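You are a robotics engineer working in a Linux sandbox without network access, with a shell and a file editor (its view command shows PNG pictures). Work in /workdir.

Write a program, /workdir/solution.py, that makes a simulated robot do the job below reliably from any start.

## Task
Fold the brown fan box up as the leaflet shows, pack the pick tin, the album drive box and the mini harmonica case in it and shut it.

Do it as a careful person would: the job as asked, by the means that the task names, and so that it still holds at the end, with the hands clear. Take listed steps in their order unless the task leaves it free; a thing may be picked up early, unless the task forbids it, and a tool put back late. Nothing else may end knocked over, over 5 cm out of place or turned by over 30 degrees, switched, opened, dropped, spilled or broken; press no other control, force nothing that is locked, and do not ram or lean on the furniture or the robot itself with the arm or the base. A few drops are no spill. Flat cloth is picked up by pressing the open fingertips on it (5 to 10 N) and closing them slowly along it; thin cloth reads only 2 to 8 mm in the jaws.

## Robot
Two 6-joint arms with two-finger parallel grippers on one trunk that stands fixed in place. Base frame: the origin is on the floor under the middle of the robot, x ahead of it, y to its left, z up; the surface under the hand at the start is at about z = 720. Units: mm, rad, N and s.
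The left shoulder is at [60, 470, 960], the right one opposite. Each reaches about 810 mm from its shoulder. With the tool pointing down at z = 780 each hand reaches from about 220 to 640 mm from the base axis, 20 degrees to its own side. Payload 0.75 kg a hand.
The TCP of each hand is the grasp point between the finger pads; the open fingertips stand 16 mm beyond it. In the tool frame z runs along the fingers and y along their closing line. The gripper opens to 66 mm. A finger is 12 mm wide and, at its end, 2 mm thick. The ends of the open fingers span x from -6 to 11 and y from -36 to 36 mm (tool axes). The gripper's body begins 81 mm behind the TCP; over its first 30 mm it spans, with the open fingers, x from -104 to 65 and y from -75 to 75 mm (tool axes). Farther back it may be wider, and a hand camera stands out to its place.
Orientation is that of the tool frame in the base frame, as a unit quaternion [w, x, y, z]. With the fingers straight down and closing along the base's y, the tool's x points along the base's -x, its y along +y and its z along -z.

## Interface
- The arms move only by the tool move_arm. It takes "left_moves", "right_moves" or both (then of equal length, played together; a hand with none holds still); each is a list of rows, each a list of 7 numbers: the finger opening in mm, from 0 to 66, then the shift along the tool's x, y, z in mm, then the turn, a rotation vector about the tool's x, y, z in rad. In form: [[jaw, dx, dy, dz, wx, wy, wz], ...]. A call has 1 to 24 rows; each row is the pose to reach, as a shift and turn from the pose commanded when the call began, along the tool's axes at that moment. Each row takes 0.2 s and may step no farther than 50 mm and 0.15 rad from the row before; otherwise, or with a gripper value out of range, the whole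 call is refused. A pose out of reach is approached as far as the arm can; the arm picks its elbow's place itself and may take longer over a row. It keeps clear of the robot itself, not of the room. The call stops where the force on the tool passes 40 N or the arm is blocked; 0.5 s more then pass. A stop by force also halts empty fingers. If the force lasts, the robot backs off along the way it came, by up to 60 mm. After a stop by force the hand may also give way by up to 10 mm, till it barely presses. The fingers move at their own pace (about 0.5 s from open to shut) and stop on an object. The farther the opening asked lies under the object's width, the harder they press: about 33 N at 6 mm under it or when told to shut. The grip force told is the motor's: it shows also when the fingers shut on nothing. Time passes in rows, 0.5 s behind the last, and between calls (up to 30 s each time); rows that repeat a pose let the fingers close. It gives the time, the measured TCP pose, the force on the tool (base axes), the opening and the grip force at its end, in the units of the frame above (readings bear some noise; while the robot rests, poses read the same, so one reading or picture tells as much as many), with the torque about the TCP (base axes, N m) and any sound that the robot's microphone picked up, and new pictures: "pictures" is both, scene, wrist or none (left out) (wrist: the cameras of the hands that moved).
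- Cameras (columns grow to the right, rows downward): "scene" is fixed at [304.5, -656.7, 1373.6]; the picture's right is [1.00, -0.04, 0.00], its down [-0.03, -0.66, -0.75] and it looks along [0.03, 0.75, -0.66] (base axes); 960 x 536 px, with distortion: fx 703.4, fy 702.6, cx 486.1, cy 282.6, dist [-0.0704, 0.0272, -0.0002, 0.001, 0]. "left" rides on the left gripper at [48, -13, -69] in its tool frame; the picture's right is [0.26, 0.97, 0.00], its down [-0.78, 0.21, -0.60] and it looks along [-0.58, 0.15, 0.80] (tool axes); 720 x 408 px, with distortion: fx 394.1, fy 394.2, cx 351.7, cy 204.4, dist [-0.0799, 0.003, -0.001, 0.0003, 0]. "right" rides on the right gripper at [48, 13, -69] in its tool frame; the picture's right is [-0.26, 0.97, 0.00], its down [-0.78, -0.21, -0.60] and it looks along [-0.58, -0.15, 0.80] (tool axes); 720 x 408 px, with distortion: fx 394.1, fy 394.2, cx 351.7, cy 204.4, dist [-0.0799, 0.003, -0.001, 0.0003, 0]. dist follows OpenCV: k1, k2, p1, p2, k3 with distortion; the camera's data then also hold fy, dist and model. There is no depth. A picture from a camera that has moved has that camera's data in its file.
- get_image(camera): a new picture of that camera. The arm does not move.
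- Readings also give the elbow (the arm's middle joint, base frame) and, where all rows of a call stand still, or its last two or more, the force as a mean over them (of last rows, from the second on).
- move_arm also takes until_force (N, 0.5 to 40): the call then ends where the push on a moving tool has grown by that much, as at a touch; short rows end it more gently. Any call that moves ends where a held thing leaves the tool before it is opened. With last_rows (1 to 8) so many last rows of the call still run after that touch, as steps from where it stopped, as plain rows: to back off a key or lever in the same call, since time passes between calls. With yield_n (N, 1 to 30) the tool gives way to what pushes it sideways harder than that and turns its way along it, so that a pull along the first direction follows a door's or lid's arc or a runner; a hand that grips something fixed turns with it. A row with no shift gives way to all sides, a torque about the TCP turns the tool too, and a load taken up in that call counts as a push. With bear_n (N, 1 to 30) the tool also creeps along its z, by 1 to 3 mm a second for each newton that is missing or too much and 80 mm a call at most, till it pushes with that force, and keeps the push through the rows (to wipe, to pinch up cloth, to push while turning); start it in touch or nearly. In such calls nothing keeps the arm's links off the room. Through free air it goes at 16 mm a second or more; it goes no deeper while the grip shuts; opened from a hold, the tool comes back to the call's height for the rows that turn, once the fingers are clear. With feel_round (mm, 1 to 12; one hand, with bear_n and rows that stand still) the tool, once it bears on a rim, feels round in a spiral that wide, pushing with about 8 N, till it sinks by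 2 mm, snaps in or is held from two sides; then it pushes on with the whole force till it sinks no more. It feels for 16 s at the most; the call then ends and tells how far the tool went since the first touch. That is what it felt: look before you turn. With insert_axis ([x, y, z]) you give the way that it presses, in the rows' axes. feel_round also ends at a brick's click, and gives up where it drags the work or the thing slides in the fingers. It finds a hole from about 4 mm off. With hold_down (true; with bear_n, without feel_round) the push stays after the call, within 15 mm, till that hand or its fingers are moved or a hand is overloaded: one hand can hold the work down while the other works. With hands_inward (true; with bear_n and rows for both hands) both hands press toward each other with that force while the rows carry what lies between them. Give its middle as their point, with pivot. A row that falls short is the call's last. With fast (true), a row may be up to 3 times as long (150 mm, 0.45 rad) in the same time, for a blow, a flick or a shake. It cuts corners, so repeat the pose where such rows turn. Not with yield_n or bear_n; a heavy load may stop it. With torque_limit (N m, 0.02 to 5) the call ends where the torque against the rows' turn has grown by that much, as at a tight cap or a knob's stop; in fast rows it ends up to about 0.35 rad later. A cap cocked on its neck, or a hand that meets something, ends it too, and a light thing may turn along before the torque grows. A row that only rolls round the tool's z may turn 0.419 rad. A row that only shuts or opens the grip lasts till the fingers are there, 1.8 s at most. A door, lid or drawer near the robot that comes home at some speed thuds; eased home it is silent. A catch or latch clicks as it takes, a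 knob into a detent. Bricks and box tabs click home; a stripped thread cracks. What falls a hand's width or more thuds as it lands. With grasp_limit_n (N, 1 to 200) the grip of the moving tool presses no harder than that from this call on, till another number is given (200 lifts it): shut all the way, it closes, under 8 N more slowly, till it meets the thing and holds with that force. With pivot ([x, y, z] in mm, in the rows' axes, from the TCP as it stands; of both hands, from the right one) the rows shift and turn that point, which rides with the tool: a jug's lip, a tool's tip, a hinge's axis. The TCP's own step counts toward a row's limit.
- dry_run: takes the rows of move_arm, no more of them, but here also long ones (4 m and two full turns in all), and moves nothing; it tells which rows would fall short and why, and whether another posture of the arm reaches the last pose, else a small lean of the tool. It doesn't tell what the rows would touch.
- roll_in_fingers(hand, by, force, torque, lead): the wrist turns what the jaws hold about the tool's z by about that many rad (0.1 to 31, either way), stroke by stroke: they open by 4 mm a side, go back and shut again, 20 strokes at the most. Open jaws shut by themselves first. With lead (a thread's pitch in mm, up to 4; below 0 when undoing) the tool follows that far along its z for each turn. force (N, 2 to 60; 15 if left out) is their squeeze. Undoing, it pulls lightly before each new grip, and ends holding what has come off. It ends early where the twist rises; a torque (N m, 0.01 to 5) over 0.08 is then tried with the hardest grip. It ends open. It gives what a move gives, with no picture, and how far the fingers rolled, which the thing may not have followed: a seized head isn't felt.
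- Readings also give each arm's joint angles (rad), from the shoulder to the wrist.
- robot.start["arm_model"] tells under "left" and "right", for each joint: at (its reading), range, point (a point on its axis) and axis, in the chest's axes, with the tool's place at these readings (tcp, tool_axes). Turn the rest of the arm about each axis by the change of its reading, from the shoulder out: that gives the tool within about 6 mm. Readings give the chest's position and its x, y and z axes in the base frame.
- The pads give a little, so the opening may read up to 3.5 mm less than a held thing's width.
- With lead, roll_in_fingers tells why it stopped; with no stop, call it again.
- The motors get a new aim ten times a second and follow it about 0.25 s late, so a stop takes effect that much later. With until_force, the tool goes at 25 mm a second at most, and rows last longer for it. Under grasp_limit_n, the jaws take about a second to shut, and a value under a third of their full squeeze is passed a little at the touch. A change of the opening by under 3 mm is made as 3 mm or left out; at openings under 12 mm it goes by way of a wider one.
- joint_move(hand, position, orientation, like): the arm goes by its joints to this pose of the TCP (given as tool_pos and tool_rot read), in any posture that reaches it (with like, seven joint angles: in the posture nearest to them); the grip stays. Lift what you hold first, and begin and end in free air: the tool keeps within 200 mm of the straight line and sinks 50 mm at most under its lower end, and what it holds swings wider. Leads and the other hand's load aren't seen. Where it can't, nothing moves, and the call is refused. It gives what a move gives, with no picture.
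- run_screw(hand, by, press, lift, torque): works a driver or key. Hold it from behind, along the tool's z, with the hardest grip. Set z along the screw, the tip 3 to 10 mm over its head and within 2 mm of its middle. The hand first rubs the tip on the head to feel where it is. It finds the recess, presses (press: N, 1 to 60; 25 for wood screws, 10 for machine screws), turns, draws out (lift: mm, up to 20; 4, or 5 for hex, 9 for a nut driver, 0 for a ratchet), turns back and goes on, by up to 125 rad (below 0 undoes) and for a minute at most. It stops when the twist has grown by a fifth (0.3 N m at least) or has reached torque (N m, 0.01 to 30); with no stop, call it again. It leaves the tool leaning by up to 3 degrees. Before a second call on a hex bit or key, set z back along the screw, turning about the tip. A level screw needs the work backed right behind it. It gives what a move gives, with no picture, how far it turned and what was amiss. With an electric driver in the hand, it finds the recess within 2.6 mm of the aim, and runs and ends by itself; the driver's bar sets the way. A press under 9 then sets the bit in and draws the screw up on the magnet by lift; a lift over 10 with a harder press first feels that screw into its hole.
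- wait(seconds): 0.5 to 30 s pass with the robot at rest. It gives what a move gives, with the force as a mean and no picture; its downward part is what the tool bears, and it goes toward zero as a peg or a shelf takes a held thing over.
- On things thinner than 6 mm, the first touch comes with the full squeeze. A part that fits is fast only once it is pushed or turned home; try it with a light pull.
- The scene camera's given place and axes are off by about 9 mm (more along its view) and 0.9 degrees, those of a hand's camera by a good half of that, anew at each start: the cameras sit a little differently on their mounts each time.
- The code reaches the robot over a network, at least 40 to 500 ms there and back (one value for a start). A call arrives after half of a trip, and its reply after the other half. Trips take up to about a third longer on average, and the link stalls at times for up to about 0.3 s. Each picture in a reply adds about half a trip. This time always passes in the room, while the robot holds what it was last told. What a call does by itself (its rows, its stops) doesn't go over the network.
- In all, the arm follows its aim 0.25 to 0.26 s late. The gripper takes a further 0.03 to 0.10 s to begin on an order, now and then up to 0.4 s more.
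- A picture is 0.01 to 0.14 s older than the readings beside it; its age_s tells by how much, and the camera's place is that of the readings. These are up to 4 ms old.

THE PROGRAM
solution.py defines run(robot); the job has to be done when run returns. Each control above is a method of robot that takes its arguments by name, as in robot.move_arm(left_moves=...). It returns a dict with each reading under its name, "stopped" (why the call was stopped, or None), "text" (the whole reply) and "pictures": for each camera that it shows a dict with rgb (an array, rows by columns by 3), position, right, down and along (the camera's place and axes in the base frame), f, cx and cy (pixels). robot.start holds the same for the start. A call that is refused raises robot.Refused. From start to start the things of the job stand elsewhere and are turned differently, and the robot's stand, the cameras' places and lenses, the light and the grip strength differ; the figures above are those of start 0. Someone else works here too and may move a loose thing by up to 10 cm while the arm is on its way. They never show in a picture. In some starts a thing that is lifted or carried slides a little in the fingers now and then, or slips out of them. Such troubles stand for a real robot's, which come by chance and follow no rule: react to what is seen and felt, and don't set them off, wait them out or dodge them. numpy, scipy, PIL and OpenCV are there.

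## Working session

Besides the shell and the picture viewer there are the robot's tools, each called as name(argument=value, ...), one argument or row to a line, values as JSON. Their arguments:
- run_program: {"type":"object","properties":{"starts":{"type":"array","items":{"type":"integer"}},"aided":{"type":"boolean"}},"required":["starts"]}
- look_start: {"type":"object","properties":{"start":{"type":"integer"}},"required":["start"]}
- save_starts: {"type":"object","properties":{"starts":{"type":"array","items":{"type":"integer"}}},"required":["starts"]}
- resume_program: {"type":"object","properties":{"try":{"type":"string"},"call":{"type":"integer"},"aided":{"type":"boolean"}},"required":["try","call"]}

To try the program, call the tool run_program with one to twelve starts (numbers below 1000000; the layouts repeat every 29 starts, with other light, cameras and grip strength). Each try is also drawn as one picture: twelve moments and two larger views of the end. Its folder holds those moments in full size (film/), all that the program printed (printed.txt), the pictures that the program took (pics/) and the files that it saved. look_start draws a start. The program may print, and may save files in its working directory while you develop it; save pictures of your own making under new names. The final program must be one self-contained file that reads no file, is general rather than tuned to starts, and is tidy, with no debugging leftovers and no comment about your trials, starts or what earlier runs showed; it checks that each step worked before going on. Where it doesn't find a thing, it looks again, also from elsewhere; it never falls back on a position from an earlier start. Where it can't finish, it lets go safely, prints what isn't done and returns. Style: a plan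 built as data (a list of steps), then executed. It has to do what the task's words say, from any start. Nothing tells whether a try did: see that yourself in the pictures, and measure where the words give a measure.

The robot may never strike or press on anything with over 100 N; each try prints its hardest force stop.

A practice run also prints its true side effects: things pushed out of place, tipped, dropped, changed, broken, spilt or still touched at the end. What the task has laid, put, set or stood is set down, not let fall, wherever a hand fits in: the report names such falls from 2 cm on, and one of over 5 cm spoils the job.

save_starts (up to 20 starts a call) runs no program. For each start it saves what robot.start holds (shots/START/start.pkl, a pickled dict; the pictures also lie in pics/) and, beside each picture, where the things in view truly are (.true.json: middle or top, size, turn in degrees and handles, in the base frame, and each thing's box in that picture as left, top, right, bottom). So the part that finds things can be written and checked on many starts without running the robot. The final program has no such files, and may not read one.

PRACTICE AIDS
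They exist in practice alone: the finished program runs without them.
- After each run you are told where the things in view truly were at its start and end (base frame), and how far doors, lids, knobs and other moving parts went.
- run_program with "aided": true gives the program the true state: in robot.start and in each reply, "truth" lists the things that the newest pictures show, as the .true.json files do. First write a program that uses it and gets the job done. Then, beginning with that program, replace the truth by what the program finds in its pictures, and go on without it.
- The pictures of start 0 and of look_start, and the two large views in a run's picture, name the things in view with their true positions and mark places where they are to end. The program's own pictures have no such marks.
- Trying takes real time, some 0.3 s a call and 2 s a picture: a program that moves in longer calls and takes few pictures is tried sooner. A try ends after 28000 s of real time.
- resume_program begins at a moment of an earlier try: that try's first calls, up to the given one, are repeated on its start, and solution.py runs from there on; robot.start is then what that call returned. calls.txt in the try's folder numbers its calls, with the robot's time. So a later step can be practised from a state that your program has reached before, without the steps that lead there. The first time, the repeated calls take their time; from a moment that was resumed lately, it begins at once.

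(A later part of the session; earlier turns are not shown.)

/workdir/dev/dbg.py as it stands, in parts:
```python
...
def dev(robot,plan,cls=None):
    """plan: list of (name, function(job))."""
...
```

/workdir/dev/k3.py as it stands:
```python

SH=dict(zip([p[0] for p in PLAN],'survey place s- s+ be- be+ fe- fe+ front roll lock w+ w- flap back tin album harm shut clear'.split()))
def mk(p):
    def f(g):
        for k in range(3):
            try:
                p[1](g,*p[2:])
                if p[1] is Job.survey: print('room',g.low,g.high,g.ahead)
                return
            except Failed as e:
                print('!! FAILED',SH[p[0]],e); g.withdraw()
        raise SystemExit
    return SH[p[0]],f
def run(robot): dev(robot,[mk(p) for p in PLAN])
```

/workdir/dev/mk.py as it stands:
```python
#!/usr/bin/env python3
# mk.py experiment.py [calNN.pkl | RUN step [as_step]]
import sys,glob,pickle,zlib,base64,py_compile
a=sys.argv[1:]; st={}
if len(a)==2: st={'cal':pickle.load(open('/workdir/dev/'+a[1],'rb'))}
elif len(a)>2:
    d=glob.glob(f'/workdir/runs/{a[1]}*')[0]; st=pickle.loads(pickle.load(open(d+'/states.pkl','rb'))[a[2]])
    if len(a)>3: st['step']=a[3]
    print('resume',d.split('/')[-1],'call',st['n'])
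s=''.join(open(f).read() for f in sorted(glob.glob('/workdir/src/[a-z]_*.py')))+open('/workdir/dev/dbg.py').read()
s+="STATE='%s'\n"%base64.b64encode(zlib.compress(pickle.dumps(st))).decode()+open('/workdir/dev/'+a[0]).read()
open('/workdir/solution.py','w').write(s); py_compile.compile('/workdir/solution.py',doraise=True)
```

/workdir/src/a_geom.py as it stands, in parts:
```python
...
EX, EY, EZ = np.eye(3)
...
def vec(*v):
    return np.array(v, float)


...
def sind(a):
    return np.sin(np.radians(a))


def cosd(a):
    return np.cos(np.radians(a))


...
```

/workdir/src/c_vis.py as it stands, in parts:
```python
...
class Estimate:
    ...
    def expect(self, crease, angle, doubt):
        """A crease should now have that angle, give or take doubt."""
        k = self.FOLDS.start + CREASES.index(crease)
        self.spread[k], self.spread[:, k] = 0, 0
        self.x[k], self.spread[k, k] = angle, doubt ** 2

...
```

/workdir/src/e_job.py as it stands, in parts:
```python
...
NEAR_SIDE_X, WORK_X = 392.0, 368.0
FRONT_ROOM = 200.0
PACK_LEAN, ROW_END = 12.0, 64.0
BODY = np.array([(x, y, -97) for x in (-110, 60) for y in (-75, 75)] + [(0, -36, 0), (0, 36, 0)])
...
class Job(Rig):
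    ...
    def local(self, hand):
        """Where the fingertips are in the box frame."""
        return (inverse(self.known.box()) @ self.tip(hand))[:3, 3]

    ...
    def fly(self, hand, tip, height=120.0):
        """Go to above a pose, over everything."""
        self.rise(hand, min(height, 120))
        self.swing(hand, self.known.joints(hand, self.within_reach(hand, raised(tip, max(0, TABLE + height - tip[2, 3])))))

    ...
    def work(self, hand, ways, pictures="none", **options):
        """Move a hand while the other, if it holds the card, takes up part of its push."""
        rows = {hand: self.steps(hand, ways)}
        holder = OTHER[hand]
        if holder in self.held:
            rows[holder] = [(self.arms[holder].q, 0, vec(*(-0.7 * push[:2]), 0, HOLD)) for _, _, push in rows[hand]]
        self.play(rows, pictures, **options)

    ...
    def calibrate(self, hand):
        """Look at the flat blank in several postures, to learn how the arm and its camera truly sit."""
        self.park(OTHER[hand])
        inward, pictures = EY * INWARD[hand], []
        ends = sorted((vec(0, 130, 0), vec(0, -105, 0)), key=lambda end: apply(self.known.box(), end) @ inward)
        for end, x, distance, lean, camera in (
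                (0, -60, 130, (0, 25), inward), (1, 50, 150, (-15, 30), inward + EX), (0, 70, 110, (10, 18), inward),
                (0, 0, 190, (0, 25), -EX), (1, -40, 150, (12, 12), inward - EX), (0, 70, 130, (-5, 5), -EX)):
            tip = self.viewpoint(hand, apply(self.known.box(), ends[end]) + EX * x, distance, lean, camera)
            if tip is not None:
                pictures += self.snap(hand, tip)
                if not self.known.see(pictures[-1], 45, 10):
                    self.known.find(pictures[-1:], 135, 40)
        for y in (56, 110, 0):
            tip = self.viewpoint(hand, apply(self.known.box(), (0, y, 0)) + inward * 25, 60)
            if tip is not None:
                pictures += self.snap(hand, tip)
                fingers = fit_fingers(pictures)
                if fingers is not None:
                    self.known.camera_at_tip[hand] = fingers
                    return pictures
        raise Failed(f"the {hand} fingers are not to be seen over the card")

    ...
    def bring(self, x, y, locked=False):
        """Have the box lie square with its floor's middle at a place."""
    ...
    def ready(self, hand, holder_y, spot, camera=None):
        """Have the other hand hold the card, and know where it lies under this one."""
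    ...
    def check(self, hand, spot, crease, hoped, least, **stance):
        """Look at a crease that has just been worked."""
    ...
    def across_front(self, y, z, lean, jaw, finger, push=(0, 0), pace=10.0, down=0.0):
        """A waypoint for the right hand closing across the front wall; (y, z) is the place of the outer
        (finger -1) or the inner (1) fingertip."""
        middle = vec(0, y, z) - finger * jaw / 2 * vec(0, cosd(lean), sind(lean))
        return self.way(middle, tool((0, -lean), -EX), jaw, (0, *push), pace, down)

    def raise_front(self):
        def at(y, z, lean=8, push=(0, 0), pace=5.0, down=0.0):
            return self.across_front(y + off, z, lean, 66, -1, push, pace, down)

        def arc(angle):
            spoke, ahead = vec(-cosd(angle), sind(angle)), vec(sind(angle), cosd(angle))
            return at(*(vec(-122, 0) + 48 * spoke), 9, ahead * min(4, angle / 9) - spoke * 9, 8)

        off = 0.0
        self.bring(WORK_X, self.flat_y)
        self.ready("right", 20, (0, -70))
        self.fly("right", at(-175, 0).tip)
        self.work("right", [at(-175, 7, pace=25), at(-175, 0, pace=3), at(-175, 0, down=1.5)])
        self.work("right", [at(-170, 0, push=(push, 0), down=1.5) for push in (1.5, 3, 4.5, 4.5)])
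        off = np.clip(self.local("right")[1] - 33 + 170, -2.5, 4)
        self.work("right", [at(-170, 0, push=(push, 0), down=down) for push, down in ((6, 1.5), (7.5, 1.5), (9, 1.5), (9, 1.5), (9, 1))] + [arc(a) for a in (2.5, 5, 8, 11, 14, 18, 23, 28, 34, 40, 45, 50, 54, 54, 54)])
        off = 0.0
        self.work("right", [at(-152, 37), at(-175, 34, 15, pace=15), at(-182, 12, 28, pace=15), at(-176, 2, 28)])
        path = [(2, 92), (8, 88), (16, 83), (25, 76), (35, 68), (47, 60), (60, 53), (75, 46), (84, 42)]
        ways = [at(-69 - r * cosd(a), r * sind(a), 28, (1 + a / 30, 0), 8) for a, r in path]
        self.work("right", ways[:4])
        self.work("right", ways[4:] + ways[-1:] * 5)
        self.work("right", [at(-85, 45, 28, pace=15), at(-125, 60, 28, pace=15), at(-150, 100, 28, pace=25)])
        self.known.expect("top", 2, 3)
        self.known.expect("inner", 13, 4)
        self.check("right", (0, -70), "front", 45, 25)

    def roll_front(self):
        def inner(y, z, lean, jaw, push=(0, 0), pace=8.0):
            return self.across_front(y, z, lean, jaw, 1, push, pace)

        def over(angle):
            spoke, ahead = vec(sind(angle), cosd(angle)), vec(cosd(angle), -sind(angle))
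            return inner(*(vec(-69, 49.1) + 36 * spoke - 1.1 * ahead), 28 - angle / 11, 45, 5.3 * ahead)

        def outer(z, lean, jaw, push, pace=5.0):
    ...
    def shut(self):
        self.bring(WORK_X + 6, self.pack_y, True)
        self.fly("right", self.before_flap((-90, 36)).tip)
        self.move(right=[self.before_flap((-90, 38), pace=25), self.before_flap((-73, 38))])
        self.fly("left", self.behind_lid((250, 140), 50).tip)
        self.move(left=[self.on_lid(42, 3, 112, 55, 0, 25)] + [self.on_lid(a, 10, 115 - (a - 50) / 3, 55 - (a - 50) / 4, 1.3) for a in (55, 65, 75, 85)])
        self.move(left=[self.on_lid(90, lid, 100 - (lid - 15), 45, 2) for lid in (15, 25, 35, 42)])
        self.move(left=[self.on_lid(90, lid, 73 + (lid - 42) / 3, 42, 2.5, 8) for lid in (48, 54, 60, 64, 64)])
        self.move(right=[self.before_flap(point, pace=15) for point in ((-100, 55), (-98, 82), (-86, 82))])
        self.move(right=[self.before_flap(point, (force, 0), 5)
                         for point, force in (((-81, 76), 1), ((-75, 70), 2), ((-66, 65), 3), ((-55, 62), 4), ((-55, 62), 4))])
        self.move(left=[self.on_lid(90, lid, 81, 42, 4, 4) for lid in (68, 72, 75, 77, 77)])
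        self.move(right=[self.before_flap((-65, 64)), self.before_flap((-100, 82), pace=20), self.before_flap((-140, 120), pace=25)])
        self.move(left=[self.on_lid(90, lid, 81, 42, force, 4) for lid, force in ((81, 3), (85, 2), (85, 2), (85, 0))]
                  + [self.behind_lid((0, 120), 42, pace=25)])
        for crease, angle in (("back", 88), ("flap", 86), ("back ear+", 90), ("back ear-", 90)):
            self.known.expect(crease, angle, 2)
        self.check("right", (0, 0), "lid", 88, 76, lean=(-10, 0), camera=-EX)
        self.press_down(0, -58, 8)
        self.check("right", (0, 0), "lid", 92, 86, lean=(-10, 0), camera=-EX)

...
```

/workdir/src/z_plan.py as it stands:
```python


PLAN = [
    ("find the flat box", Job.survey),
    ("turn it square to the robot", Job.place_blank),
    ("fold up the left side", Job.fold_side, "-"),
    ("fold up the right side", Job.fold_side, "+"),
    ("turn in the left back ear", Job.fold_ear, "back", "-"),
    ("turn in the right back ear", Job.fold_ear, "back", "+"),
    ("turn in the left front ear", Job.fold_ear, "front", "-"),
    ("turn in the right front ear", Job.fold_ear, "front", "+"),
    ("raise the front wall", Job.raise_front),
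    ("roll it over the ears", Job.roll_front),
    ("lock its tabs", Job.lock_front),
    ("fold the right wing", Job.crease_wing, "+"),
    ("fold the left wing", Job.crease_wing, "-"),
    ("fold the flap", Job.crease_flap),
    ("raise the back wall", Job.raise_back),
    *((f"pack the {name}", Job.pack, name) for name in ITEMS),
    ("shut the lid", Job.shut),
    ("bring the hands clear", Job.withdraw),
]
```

run_program(
  starts=[1,2,7,13],
  aided=true,
)

```text
start 1: the program ran to its end; ended at 588 s after 284 calls; force stops 1, the hardest at 40 N; side effects: none; picture: runs/061_start1/film.png
truly, at the start (base frame, mm): brown fan box middle [326.0, 45.0, 721.0], turned -152.0 degrees; pick tin middle [307.0, -354.0, 732.0], turned -93.0 degrees; brown fan box inside top [327.0, 44.0, 723.0], turned -152.0 degrees; album drive box middle [381.0, -351.0, 733.0], turned -88.0 degrees; mini harmonica case middle [451.0, -349.0, 734.0], turned -84.0 degrees; brown fan box right side middle [228.0, -7.0, 721.0], turned to 0.0 degrees (shut 90.0, open 0.0); brown fan box back wall middle [370.0, -37.0, 721.0], turned to -0.0 degrees (shut 90.0, open 0.0); brown fan box right back ear middle [272.0, -89.0, 721.0], turned to 0.0 degrees (shut 90.0, open 0.0); brown fan box front wall middle [282.0, 127.0, 721.0], turned to -0.0 degrees (shut 90.0, open 0.0); brown fan box right front ear middle [183.0, 76.0, 721.0], turned to -0.0 degrees (shut 90.0, open 0.0); merchandise tray middle [379.0, -352.0, 725.0], turned -88.0 degrees; brown fan box wall top middle [269.0, 151.0, 721.0], turned to -0.0 degrees (shut 90.0, open 0.0); brown fan box left side middle [423.0, 97.0, 721.0], turned to 0.0 degrees (shut 90.0, open 0.0); brown fan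 box inner wall middle [256.0, 175.0, 721.0], turned to 0.0 degrees (shut 90.0, open 0.0); brown fan box lid middle [412.0, -115.0, 721.0], turned to -0.0 degrees (shut 90.0, open 0.0); brown fan box right lid wing middle [325.0, -165.0, 721.0], turned to 0.0 degrees (shut 90.0, open 0.0)
truly, at the end (base frame, mm): brown fan box middle [372.0, -34.0, 722.0], turned -2.0 degrees; pick tin middle [307.0, -354.0, 732.0], turned -93.0 degrees; brown fan box inside top [372.0, -32.0, 723.0], turned -2.0 degrees; album drive box middle [381.0, -351.0, 733.0], turned -88.0 degrees; mini harmonica case middle [451.0, -349.0, 734.0], turned -84.0 degrees; tour t-shirt middle [370.0, 362.0, 757.0], its own corners (two of the hem, then the upper outer ends) [[360.0, 278.0, 722.0], [343.0, 370.0, 722.0], [471.0, 379.0, 721.0], [295.0, 305.0, 721.0]], the middle of its top edge [439.0, 450.0, 727.0], 17% lying open; folded tour t-shirt middle [431.0, -541.0, 772.0], turned -90.0 degrees; folded tour t-shirt middle [427.0, -539.0, 751.0], turned -89.0 degrees; merchandise tray middle [379.0, -352.0, 725.0], turned -88.0 degrees; folded tour t-shirt middle [427.0, -545.0, 730.0], turned -91.0 degrees; brown fan box lid flap middle [380.0, 231.0, 722.0], turned to 0.2 degrees (shut 90.0, open 0.0); brown fan box inner wall middle [368.0, -172.0, 746.0], turned to 42.4 degrees (shut 90.0, open 0.0); brown fan box wall top middle [368.0, -154.0, 727.0], turned to 3.4 degrees (shut 90.0, open 0.0); brown fan box lid middle [378.0, 147.0, 721.0], turned to 0.0 degrees (shut 90.0, open 0.0); brown fan box left lid wing middle [278.0, 153.0, 722.0], turned to 0.1 degrees (shut 90.0, open 0.0); brown fan box front wall middle [369.0, -127.0, 724.0], turned to 5.6 degrees (shut 90.0,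 open 0.0)
truly, parts that move: brown fan box right side turns from 90 (shut) to 0 (open) degrees: 0 at the start, 0 to 160.9 on the way, 90.6 at the end; brown fan box back wall turns from 90 (shut) to 0 (open) degrees: -0 at the start, -0 to 0.3 on the way, -0 at the end; brown fan box right back ear turns from 90 (shut) to 0 (open) degrees: 0 at the start, -78.3 to 152.5 on the way, 84.8 at the end; brown fan box front wall turns from 90 (shut) to 0 (open) degrees: -0 at the start, -0.1 to 9.9 on the way, 5.6 at the end; brown fan box right front ear turns from 90 (shut) to 0 (open) degrees: -0 at the start, -78.3 to 154 on the way, 85.3 at the end; brown fan box wall top turns from 90 (shut) to 0 (open) degrees: -0 at the start, -0.4 to 16.1 on the way, 3.4 at the end; brown fan box left side turns from 90 (shut) to 0 (open) degrees: 0 at the start, 0 to 160.3 on the way, 91.9 at the end; brown fan box inner wall turns from 90 (shut) to 0 (open) degrees: 0 at the start, 0 to 56.7 on the way, 42.4 at the end
room -291.0 267.0 612.0
!! FAILED roll the front stands at 14 degrees
230 r [ 15 -52  28] e[15  3 24] F[-3 -2  6] w35 |  box[ 1 37] 0 stopped in row 5 (right hand): the force on the tool passed its limit at 40 N (the readings are from after
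!! FAILED roll the arm was stopped: stopped in row 5 (right hand): the force on the tool passed its limit at 40 N (the readings are from after the stop) (hand on the othe
!! FAILED roll the front stands at 18 degrees
!! gave up
s-=92 be-=94 fe-=87 s+=91 be+=85 fe+=86 inner=42 top=3 front=6

start 2: the program ran to its end; ended at 524 s after 274 calls; force stops 1, the hardest at 40 N; side effects: none; picture: runs/061_start2/film.png
truly, at the start (base frame, mm): brown fan box middle [401.0, 246.0, 721.0], turned 165.0 degrees; pick tin middle [342.0, -114.0, 732.0], turned -105.0 degrees; brown fan box inside top [400.0, 244.0, 723.0], turned 165.0 degrees; album drive box middle [415.0, -127.0, 733.0], turned -100.0 degrees; mini harmonica case middle [484.0, -140.0, 734.0], turned -96.0 degrees; brown fan box back wall middle [377.0, 155.0, 721.0], turned to -0.0 degrees (shut 90.0, open 0.0); brown fan box right side middle [294.0, 274.0, 721.0], turned to 0.0 degrees (shut 90.0, open 0.0); merchandise tray middle [413.0, -127.0, 725.0], turned -100.0 degrees; brown fan box lid flap middle [332.0, -10.0, 721.0], turned to 0.0 degrees (shut 90.0, open 0.0); brown fan box lid middle [354.0, 70.0, 721.0], turned to -0.0 degrees (shut 90.0, open 0.0); brown fan box front wall middle [425.0, 336.0, 721.0], turned to -0.0 degrees (shut 90.0, open 0.0); brown fan box left back ear middle [483.0, 128.0, 721.0], turned to 0.0 degrees (shut 90.0, open 0.0); brown fan box left side middle [508.0, 217.0, 721.0], turned to 0.0 degrees (shut 90.0, open 0.0); brown fan box right lid wing middle [257.0, 93.0, 721.0], turned to 0.0 degrees (shut 90.0, open 0.0); brown fan box right front ear middle [318.0, 366.0, 721.0], turned to -0.0 degrees (shut 90.0, open 0.0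); brown fan box wall top middle [432.0, 362.0, 721.0], turned to -0.0 degrees (shut 90.0, open 0.0)
truly, at the end (base frame, mm): brown fan box middle [377.0, 52.0, 721.0], turned -2.0 degrees; pick tin middle [342.0, -117.0, 732.0], turned -104.0 degrees; brown fan box inside top [377.0, 53.0, 723.0], turned -2.0 degrees; album drive box middle [415.0, -130.0, 733.0], turned -99.0 degrees; mini harmonica case middle [484.0, -141.0, 734.0], turned -95.0 degrees; folded tour t-shirt middle [431.0, -341.0, 772.0], turned -90.0 degrees; folded tour t-shirt middle [427.0, -339.0, 751.0], turned -89.0 degrees; tour t-shirt middle [370.0, 563.0, 757.0], its own corners (two of the hem, then the upper outer ends) [[360.0, 478.0, 722.0], [343.0, 570.0, 722.0], [471.0, 579.0, 721.0], [295.0, 505.0, 721.0]], the middle of its top edge [439.0, 650.0, 727.0], 17% lying open; folded tour t-shirt middle [427.0, -345.0, 730.0], turned -91.0 degrees; brown fan box lid flap middle [388.0, 316.0, 722.0], turned to 0.2 degrees (shut 90.0, open 0.0); brown fan box lid middle [384.0, 233.0, 722.0], turned to -0.1 degrees (shut 90.0, open 0.0); brown fan box left lid wing middle [284.0, 240.0, 722.0], turned to 0.3 degrees (shut 90.0, open 0.0); brown fan box right lid wing middle [484.0, 232.0, 722.0], turned to 0.0 degrees (shut 90.0, open 0.0); brown fan box left back ear middle [321.0, 122.0, 745.0], turned to 85.4 degrees (shut 90.0, open 0.0); brown fan box back wall middle [381.0, 145.0, 722.0], turned to 0.1 degrees (shut 90.0, open 0.0); brown fan box right back ear middle [439.0, 117.0, 745.0], turned to 85.1 degrees (shut 90.0, open 0.0)
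truly, parts that move: brown fan box back wall turns from 90 (shut) to 0 (open) degrees: -0 at the start, -0 to 0.2 on the way, 0.1 at the end; brown fan box right side turns from 90 (shut) to 0 (open) degrees: 0 at the start, -0.1 to 160.7 on the way, 90.8 at the end; brown fan box lid flap turns from 90 (shut) to 0 (open) degrees: 0 at the start, 0 to 0.2 on the way, 0.2 at the end; brown fan box lid turns from 90 (shut) to 0 (open) degrees: -0 at the start, -0.1 to 0.1 on the way, -0.1 at the end; brown fan box front wall turns from 90 (shut) to 0 (open) degrees: -0 at the start, -0.1 to 40.6 on the way, 13.9 at the end; brown fan box left back ear turns from 90 (shut) to 0 (open) degrees: 0 at the start, -76.7 to 156.2 on the way, 85.4 at the end; brown fan box left side turns from 90 (shut) to 0 (open) degrees: 0 at the start, 0 to 160.4 on the way, 91.9 at the end; brown fan box right lid wing turns from 90 (shut) to 0 (open) degrees: 0 at the start, -0.1 to 0.3 on the way, 0 at the end
room -60.0 462.0 573.0
!! FAILED roll the front stands at 16 degrees
242 r [ -3 -38  28] e[-3 17 25] F[ 0 -3  6] w35 | inner=88 top=6 pic->[ -28 -160   12] y-104 box[ 8 18] 0 stopped in row 7 (right hand): the force on the tool passed its 
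!! FAILED roll the arm was stopped: stopped in row 7 (right hand): the force on the tool passed its limit at 40 N (the readings are from after the stop) (hand on the othe
!! FAILED roll the front stands at 16 degrees
!! gave up
s-=92 fe-=91 be-=86 s+=91 be+=86 fe+=87 inner=72 top=6 front=14

start 7: the program ran to its end; ended at 567 s after 297 calls; force stops 0; side effects: none; picture: runs/061_start7/film.png
truly, at the start (base frame, mm): brown fan box middle [327.0, 97.0, 721.0], turned 156.0 degrees; pick tin middle [242.0, -301.0, 732.0], turned -96.0 degrees; brown fan box inside top [326.0, 96.0, 723.0], turned 156.0 degrees; album drive box middle [316.0, -304.0, 733.0], turned -92.0 degrees; mini harmonica case middle [385.0, -306.0, 734.0], turned -88.0 degrees; folded tour t-shirt middle [381.0, -491.0, 772.0], turned -90.0 degrees; folded tour t-shirt middle [377.0, -489.0, 751.0], turned -89.0 degrees; folded tour t-shirt middle [377.0, -495.0, 730.0], turned -91.0 degrees; brown fan box back wall middle [288.0, 12.0, 721.0], turned to -0.0 degrees (shut 90.0, open 0.0); brown fan box left back ear middle [389.0, -33.0, 721.0], turned to 0.0 degrees (shut 90.0, open 0.0); merchandise tray middle [314.0, -303.0, 725.0], turned -92.0 degrees; brown fan box left side middle [428.0, 52.0, 721.0], turned to 0.0 degrees (shut 90.0, open 0.0); brown fan box left lid wing middle [342.0, -112.0, 721.0], turned to 0.0 degrees (shut 90.0, open 0.0); brown fan box lid middle [252.0, -68.0, 721.0], turned to 0.0 degrees (shut 90.0, open 0.0); brown fan box front wall middle [365.0, 182.0, 721.0], turned to -0.0 degrees (shut 90.0, open 0.0); brown fan box left front ear middle [467.0, 138.0, 721.0], turned to -0.0 degrees (shut 90.0, open 0.0)
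truly, at the end (base frame, mm): brown fan box middle [365.0, -53.0, 722.0], turned -1.0 degrees; pick tin middle [242.0, -301.0, 732.0], turned -96.0 degrees; brown fan box inside top [365.0, -51.0, 723.0], turned -1.0 degrees; album drive box middle [316.0, -304.0, 733.0], turned -92.0 degrees; mini harmonica case middle [385.0, -306.0, 734.0], turned -88.0 degrees; folded tour t-shirt middle [381.0, -491.0, 772.0], turned -90.0 degrees; tour t-shirt middle [320.0, 412.0, 757.0], its own corners (two of the hem, then the upper outer ends) [[310.0, 328.0, 722.0], [293.0, 420.0, 722.0], [421.0, 429.0, 721.0], [245.0, 355.0, 721.0]], the middle of its top edge [389.0, 500.0, 727.0], 17% lying open; folded tour t-shirt middle [377.0, -489.0, 751.0], turned -89.0 degrees; folded tour t-shirt middle [377.0, -495.0, 730.0], turned -91.0 degrees; merchandise tray middle [314.0, -303.0, 725.0], turned -92.0 degrees; brown fan box inner wall middle [362.0, -196.0, 740.0], turned to 24.5 degrees (shut 90.0, open 0.0); brown fan box lid flap middle [369.0, 212.0, 722.0], turned to 0.1 degrees (shut 90.0, open 0.0); brown fan box wall top middle [362.0, -173.0, 727.0], turned to 3.1 degrees (shut 90.0, open 0.0); brown fan box front wall middle [363.0, -146.0, 724.0], turned to 5.7 degrees (shut 90.0, open 0.0); brown fan box left front ear middle [307.0, -118.0, 745.0], turned to 88.6 degrees (shut 90.0, open 0.0); brown fan box right front ear middle [420.0, -121.0, 745.0], turned to 87.4 degrees (shut 90.0, open 0.0)
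truly, parts that move: brown fan box back wall turns from 90 (shut) to 0 (open) degrees: -0 at the start, -0.1 to 0.3 on the way, -0 at the end; brown fan box left back ear turns from 90 (shut) to 0 (open) degrees: 0 at the start, -78.9 to 165.1 on the way, 91.8 at the end; brown fan box left side turns from 90 (shut) to 0 (open) degrees: 0 at the start, 0 to 161.3 on the way, 91.9 at the end; brown fan box left lid wing turns from 90 (shut) to 0 (open) degrees: 0 at the start, 0 to 0.5 on the way, 0.4 at the end; brown fan box lid turns from 90 (shut) to 0 (open) degrees: 0 at the start, -0.3 to 0.1 on the way, 0 at the end; brown fan box front wall turns from 90 (shut) to 0 (open) degrees: -0 at the start, -0.1 to 10.5 on the way, 5.7 at the end; brown fan box left front ear turns from 90 (shut) to 0 (open) degrees: -0 at the start, -78.9 to 159.3 on the way, 88.6 at the end; brown fan box inner wall turns from 90 (shut) to 0 (open) degrees: 0 at the start, 0 to 56.8 on the way, 24.5 at the end
room -249.0 315.0 618.0
!! FAILED roll the front stands at 15 degrees
!! FAILED roll the front stands at 14 degrees
!! FAILED roll the front stands at 16 degrees
!! gave up
s-=92 be-=92 fe-=89 s+=92 be+=85 fe+=87 inner=24 top=3 front=6

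start 13: the program ran to its end; ended at 85 s after 47 calls; force stops 0; side effects: none; picture: runs/061_start13/film.png
truly, at the start (base frame, mm): brown fan box middle [396.0, 299.0, 722.0], turned 179.0 degrees; pick tin middle [416.0, -125.0, 732.0], turned -74.0 degrees; brown fan box inside top [396.0, 297.0, 723.0], turned 179.0 degrees; album drive box middle [486.0, -99.0, 733.0], turned -69.0 degrees; mini harmonica case middle [551.0, -75.0, 734.0], turned -65.0 degrees; brown fan box back wall middle [395.0, 205.0, 722.0], turned to 0.2 degrees (shut 90.0, open 0.0); brown fan box right back ear middle [285.0, 208.0, 722.0], turned to 0.2 degrees (shut 90.0, open 0.0); brown fan box lid middle [394.0, 117.0, 721.0], turned to 0.0 degrees (shut 90.0, open 0.0); brown fan box right side middle [286.0, 300.0, 722.0], turned to -0.0 degrees (shut 90.0, open 0.0); brown fan box right lid wing middle [294.0, 116.0, 722.0], turned to 0.0 degrees (shut 90.0, open 0.0); brown fan box left back ear middle [505.0, 204.0, 722.0], turned to 0.2 degrees (shut 90.0, open 0.0); brown fan box left lid wing middle [494.0, 113.0, 721.0], turned to 0.0 degrees (shut 90.0, open 0.0); brown fan box left side middle [507.0, 297.0, 722.0], turned to -0.0 degrees (shut 90.0, open 0.0); brown fan box front wall middle [398.0, 392.0, 722.0], turned to 0.3 degrees (shut 90.0, open 0.0); brown fan box lid flap middle [392.0, 34.0, 721.0], turned to 0.0 degrees (shut 90.0, open 0.0); brown fan box right front ear middle [287.0, 395.0, 722.0], turned to -0.0 degrees (shut 90.0, open 0.0)
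truly, at the end (base frame, mm): brown fan box middle [396.0, 299.0, 722.0], turned 179.0 degrees; pick tin middle [416.0, -125.0, 732.0], turned -74.0 degrees; brown fan box inside top [396.0, 297.0, 723.0], turned 179.0 degrees; album drive box middle [486.0, -99.0, 733.0], turned -69.0 degrees; mini harmonica case middle [551.0, -75.0, 734.0], turned -65.0 degrees; folded tour t-shirt middle [431.0, -341.0, 772.0], turned -90.0 degrees; folded tour t-shirt middle [427.0, -339.0, 751.0], turned -89.0 degrees; tour t-shirt middle [370.0, 562.0, 757.0], its own corners (two of the hem, then the upper outer ends) [[360.0, 478.0, 722.0], [343.0, 570.0, 722.0], [471.0, 579.0, 721.0], [295.0, 505.0, 721.0]], the middle of its top edge [439.0, 650.0, 727.0], 17% lying open; brown fan box wall top middle [398.0, 419.0, 723.0], turned to -0.0 degrees (shut 90.0, open 0.0); brown fan box front wall middle [398.0, 392.0, 722.0], turned to 0.3 degrees (shut 90.0, open 0.0); brown fan box inner wall middle [399.0, 446.0, 723.0], turned to -0.0 degrees (shut 90.0, open 0.0); folded tour t-shirt middle [427.0, -345.0, 730.0], turned -91.0 degrees; brown fan box right front ear middle [287.0, 395.0, 722.0], turned to -0.0 degrees (shut 90.0, open 0.0); brown fan box right side middle [286.0, 300.0, 722.0], turned to -0.0 degrees (shut 90.0, open 0.0); brown fan box left front ear middle [508.0, 392.0, 722.0], turned to -0.0 degrees (shut 90.0, open 0.0); brown fan box left side middle [507.0, 297.0, 722.0], turned to -0.0 degrees (shut 90.0, open 0.0)
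truly, parts that move: brown fan box back wall turns from 90 (shut) to 0 (open) degrees: 0.2 at the start, 0.2 to 0.2 on the way, 0.2 at the end; brown fan box right back ear turns from 90 (shut) to 0 (open) degrees: 0.2 at the start, 0.2 to 0.2 on the way, 0.2 at the end; brown fan box lid turns from 90 (shut) to 0 (open) degrees: 0 at the start, 0 to 0 on the way, 0 at the end; brown fan box right side turns from 90 (shut) to 0 (open) degrees: -0 at the start, -0 to -0 on the way, -0 at the end; brown fan box right lid wing turns from 90 (shut) to 0 (open) degrees: 0 at the start, 0 to 0 on the way, 0 at the end; brown fan box left back ear turns from 90 (shut) to 0 (open) degrees: 0.2 at the start, 0.2 to 0.2 on the way, 0.2 at the end; brown fan box left lid wing turns from 90 (shut) to 0 (open) degrees: 0 at the start, 0 to 0 on the way, 0 at the end; brown fan box left side turns from 90 (shut) to 0 (open) degrees: -0 at the start, -0 to -0 on the way, -0 at the end
room -39.0 471.0 603.0
!! FAILED place the right fingers are not to be seen over the card
!! FAILED place the right fingers are not to be seen over the card
!! FAILED place the right fingers are not to be seen over the card
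!! gave up
```

```bash
cd /workdir; for s in 1 2 7; do echo "--- $s"; sed -n '/== front/,/FAILED/p' runs/061_start$s/full.txt | cut -c1-170 | head -14; done; echo; cat runs/061_start13/full.txt | cut -c1-150 | head -30
```

```text
--- 1
== front @ 186
190 r [  -4 -108   49] e[-4 12  5] F[-2 -8  5] w66 | inner=52 top=16 
191 r [   0 -148   16] e[ 0 -1 -1] F[-5 -1  3] w66 | inner=23 top=4 
192 r [  -2 -109   47] e[-2  0 -1] F[-1 -2 -5] w66 | inner=38 top=12 front=8 
193 r [-10 -33  58] e[-10  11   1] F[-4 -4  3] w66 | front=10 s+=91 inner=57 top=5 
   see r43/0/0   off[-0.2 -0.4] -0.5 front=52±6(10) inner=13±4(57)
== roll @ 196
201 r [ -2 -62   1] e[-2 -7 -2] F[ -8 -14  28] w34 | front=8 
205 r [  5 -86   2] e[  5 -21  -4] F[0 1 5] w0 | front=5 
206 r [  5 -92   3] e[  5 -21  -2] F[ 6  7 -2] w20 | front=0 
207 r [  0 -65  67] e[0 0 1] F[ 5  6 -4] w31 | front=7 
   see r45/0/0   off[ 0.3 -0.5] -0.2 front=14±5(7) top=82±3(5) inner=98±3(56)
!! FAILED roll the front stands at 14 degrees
--- 2
== front @ 187
191 r [  -1 -109   46] e[-1  5  2] F[ -2 -15   9] w66 | inner=48 top=12 
192 r [   0 -147   16] e[ 0 -1 -1] F[-4 -5  4] w66 | inner=20 top=-0 
193 r [   0 -110   46] e[ 0 -1 -2] F[-4 -7  0] w66 | inner=34 top=8 front=11 
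194 r [ -1 -38  65] e[-1  6  8] F[ -4 -12   4] w66 | inner=112 top=13 front=41 fe+=87 s+=91 
195 r [   1 -121  115] e[1 0 0] F[ 6  8 -3] w66 | inner=59 top=4 front=18 
   see r49/0/1   off[-8.6 -2.6] -0.2 front=54±2(18) inner=13±4(59)
== roll @ 197
   see l240/8/1   off[-8.2 -3.2] -0.2 inner=13±4(58) front=54±2(19)
   see r57/1/2   off[-10.6  -3.7] -0.6 front=53±2(19) inner=15±4(58)
212 r [ -5 -90  74] e[-5  5  0] F[-4 -7  3] w45 | inner=74 top=6 front=24 box[11  4] 1 
213 r [ -7 -57  36] e[-7 -3 -6] F[-5 -6  5] w44 | inner=139 front=19 top=11 box[11  4] 1 
214 r [ -6 -51  14] e[-6  1 -8] F[-4 -6  4] w36 | inner=154 box[11  4] 1 
215 r [ -5 -53   1] e[-5  2 -2] F[-1 -3 22] w34 | top=25 box[11  4] 1 
--- 7
== front @ 193
197 r [  -3 -108   50] e[-3 12  6] F[-1 -9  7] w66 | inner=51 top=15 
198 r [  -2 -148   16] e[-2 -1 -2] F[-5 -2  5] w66 | inner=22 top=4 
199 r [   0 -110   47] e[ 0 -1  0] F[ 0 -3 -7] w66 | inner=36 top=11 front=9 
200 r [-11 -33  58] e[-11  11   1] F[-4 -3  2] w66 | inner=57 top=4 
   see r52/0/0   off[0.6 0.2] 0.2 front=52±2(10) inner=13±4(57)
== roll @ 203
208 r [ -6 -55   2] e[-6 -1 -1] F[-10 -13  28] w35 | front=7 
213 r [  6 -90   2] e[  6 -19  -2] F[3 8 1] w20 | front=1 fe+=87 
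214 r [  1 -63  67] e[1 2 1] F[ 6  6 -2] w30 | front=8 
   see r50/0/0   off[1.2 1. ] 0.5 front=15±5(8) top=82±3(4) inner=98±3(56)
!! FAILED roll the front stands at 15 degrees

== survey @ 0
   see s353/11/3   off[9.9 9.3] -0.7
   see r80/0/1   off[8.1 8.7] -0.6
   see r121/0/3   off[0.7 2.3] 0.0
   see l193/1/5   off[2.6 7.4] -0.1
   see l294/2/2   off[2.5 7.6] -0.0
   see l78/1/4   off[4.4 6.5] -0.1
   see l131/1/11   off[6.  3.4] -0.1
   see l96/1/10   off[4.1 5. ] -0.0
   see l134/0/9   off[3.5 1.4] -0.1
   see l106/0/6   off[2.9 1.9] -0.1
   see l67/0/1   off[2.9 1.6] -0.1
room -39.0 471.0 603.0
== place @ 27
   see r146/5/6   off[ 1.4 -1. ] 0.1
   see r159/1/3   off[ 1.2 -0.5] 0.1
!! FAILED place the right fingers are not to be seen over the card
   see r113/0/2   off[ 1.1 -0.9] 0.2
   see r160/3/1   off[ 1.  -0.8] 0.1
!! FAILED place the right fingers are not to be seen over the card
   see r119/1/1   off[ 1.3 -0.8] 0.1
   see r165/1/1   off[ 1.2 -0.8] 0.1
!! FAILED place the right fingers are not to be seen over the card
!! gave up
```

```bash
cd /workdir && python - <<'EOF'
p='src/e_job.py'; s=open(p).read()
a=s.index('    def raise_front(self):'); b=s.index('    def roll_front')
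s=s[:a]+'''    def lip_front(self):
        """Bend the inner wall up off the table, by the outer finger's pad against its edge."""
        def at(y, z, push=(0, 0), pace=5.0, down=0.0):
            return self.across_front(y + off, z, 8, 66, -1, push, pace, down)

        def arc(angle):
            spoke, ahead = vec(-cosd(angle), sind(angle)), vec(sind(angle), cosd(angle))
            return at(*(vec(-122, 0) + 48 * spoke), ahead * min(4, angle / 9) - spoke * 9, 8)

        off = 0.0
        self.bring(WORK_X, self.flat_y)
        self.ready("right", 20, (0, -70))
        self.fly("right", at(-175, 0).tip)
        self.work("right", [at(-175, 7, pace=25), at(-175, 0, pace=3), at(-175, 0, down=1.5)])
        self.work("right", [at(-170, 0, (push, 0), down=1.5) for push in (1.5, 3, 4.5, 4.5)])
        off = np.clip(self.local("right")[1] - 33 + 170, -2.5, 4)
        self.work("right", [at(-170, 0, (push, 0), down=1.5) for push in (6, 7.5, 9, 9)] + [at(-170, 0, (9, 0), down=1)]
                  + [arc(a) for a in (2.5, 5, 8, 11, 14, 18, 23, 28, 34, 40, 45, 50, 50, 50)])
        self.work("right", [at(-157, 35), at(-178, 34, pace=15), at(-178, 70, pace=20)])
        self.known.expect("top", 2, 3)
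        self.check("right", (0, -110), "inner", 19, 9, **FROM_ASIDE)

    def raise_front(self):
        """Push the inner wall up, lift the front wall by the fold at its end, then get under it and stand it up."""
        def at(y, z, push=(0, 0), pace=10.0):
            return self.across_front(y, z, 28, 66, -1, push, pace)

        def arc(angle, radius, bend, squeeze=0.0):
            spoke, ahead = vec(-cosd(angle), sind(angle)), vec(sind(angle), cosd(angle))
            return at(*(vec(-69, 0) + radius * spoke), ahead * bend - spoke * squeeze, 8)

        self.ready("right", 20, (0, -70))
        self.fly("right", at(-182, 0).tip)
        self.work("right", [at(-182, 14, pace=25), at(-178, 2), arc(2, 92, 1), arc(8, 88, 1.3), arc(16, 83, 1.5), arc(23, 77, 2)])
        self.work("right", [at(-135, 18, (1, 0)), at(-128, 6, (2, 0)), at(-124, 2, (4, 0)), at(-124, 2, (6, 0))]
                  + [arc(a, 55, min(4, a / 4), 6) for a in (5, 9, 14, 20, 27, 34, 41, 48, 48, 48)])
        self.work("right", [arc(46, 56, 0), arc(25, 62, 0), at(-130, 4), at(-118, 4, (1, 0))]
                  + [arc(a, r, 3.5) for a, r in ((14, 45), (25, 42), (40, 41), (55, 41), (70, 41), (84, 41))])
        self.work("right", [arc(84, 41, 3.5)] * 5 + [at(-85, 45, pace=15), at(-125, 60, pace=15), at(-150, 100, pace=25)])
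        self.known.expect("inner", 22, 5)
        self.check("right", (0, -90), "front", 45, 33, **FROM_ASIDE)

'''+s[b:]
s=s.replace("lean=(-10, 0), camera=-EX)","**FROM_ASIDE)").replace("PACK_LEAN, ROW_END",'FROM_ASIDE = {"lean": (-10, 0), "camera": -EX}\nPACK_LEAN, ROW_END',1)
s=s.replace("        for y in (56, 110, 0):\n","        for y in (56, 110, 0, 160, -50, 200):\n")
open(p,'w').write(s)
p='src/z_plan.py'; s=open(p).read()
s=s.replace('''    ("raise the front wall",''','''    ("bend up the inner wall", Job.lip_front),
    ("raise the front wall",'''); open(p,'w').write(s)
p='dev/k3.py'; s=open(p).read()
s=s.replace("fe+ front","fe+ lip front").replace("def run(robot): dev(robot,[mk(p) for p in PLAN])","def run(robot): dev(robot,[mk(p) for p in PLAN[:UPTO and list(SH.values()).index(UPTO)+1]])"); open(p,'w').write(s)
p='dev/mk.py'; s=open(p).read()
s=s.replace("import sys,","import os,sys,").replace('''s+="STATE=''','''s+="UPTO=%r; VERBOSE=%r\\n"%(os.environ.get('UPTO'),bool(os.environ.get('V')))
s+="STATE='''); open(p,'w').write(s)
EOF
V=1 UPTO=lock python dev/mk.py k3.py 061_start1 front lip; ls -d runs/061*
```

```text
resume 061_start1 call 186
runs/061_start1
runs/061_start13
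runs/061_start2
runs/061_start7
```

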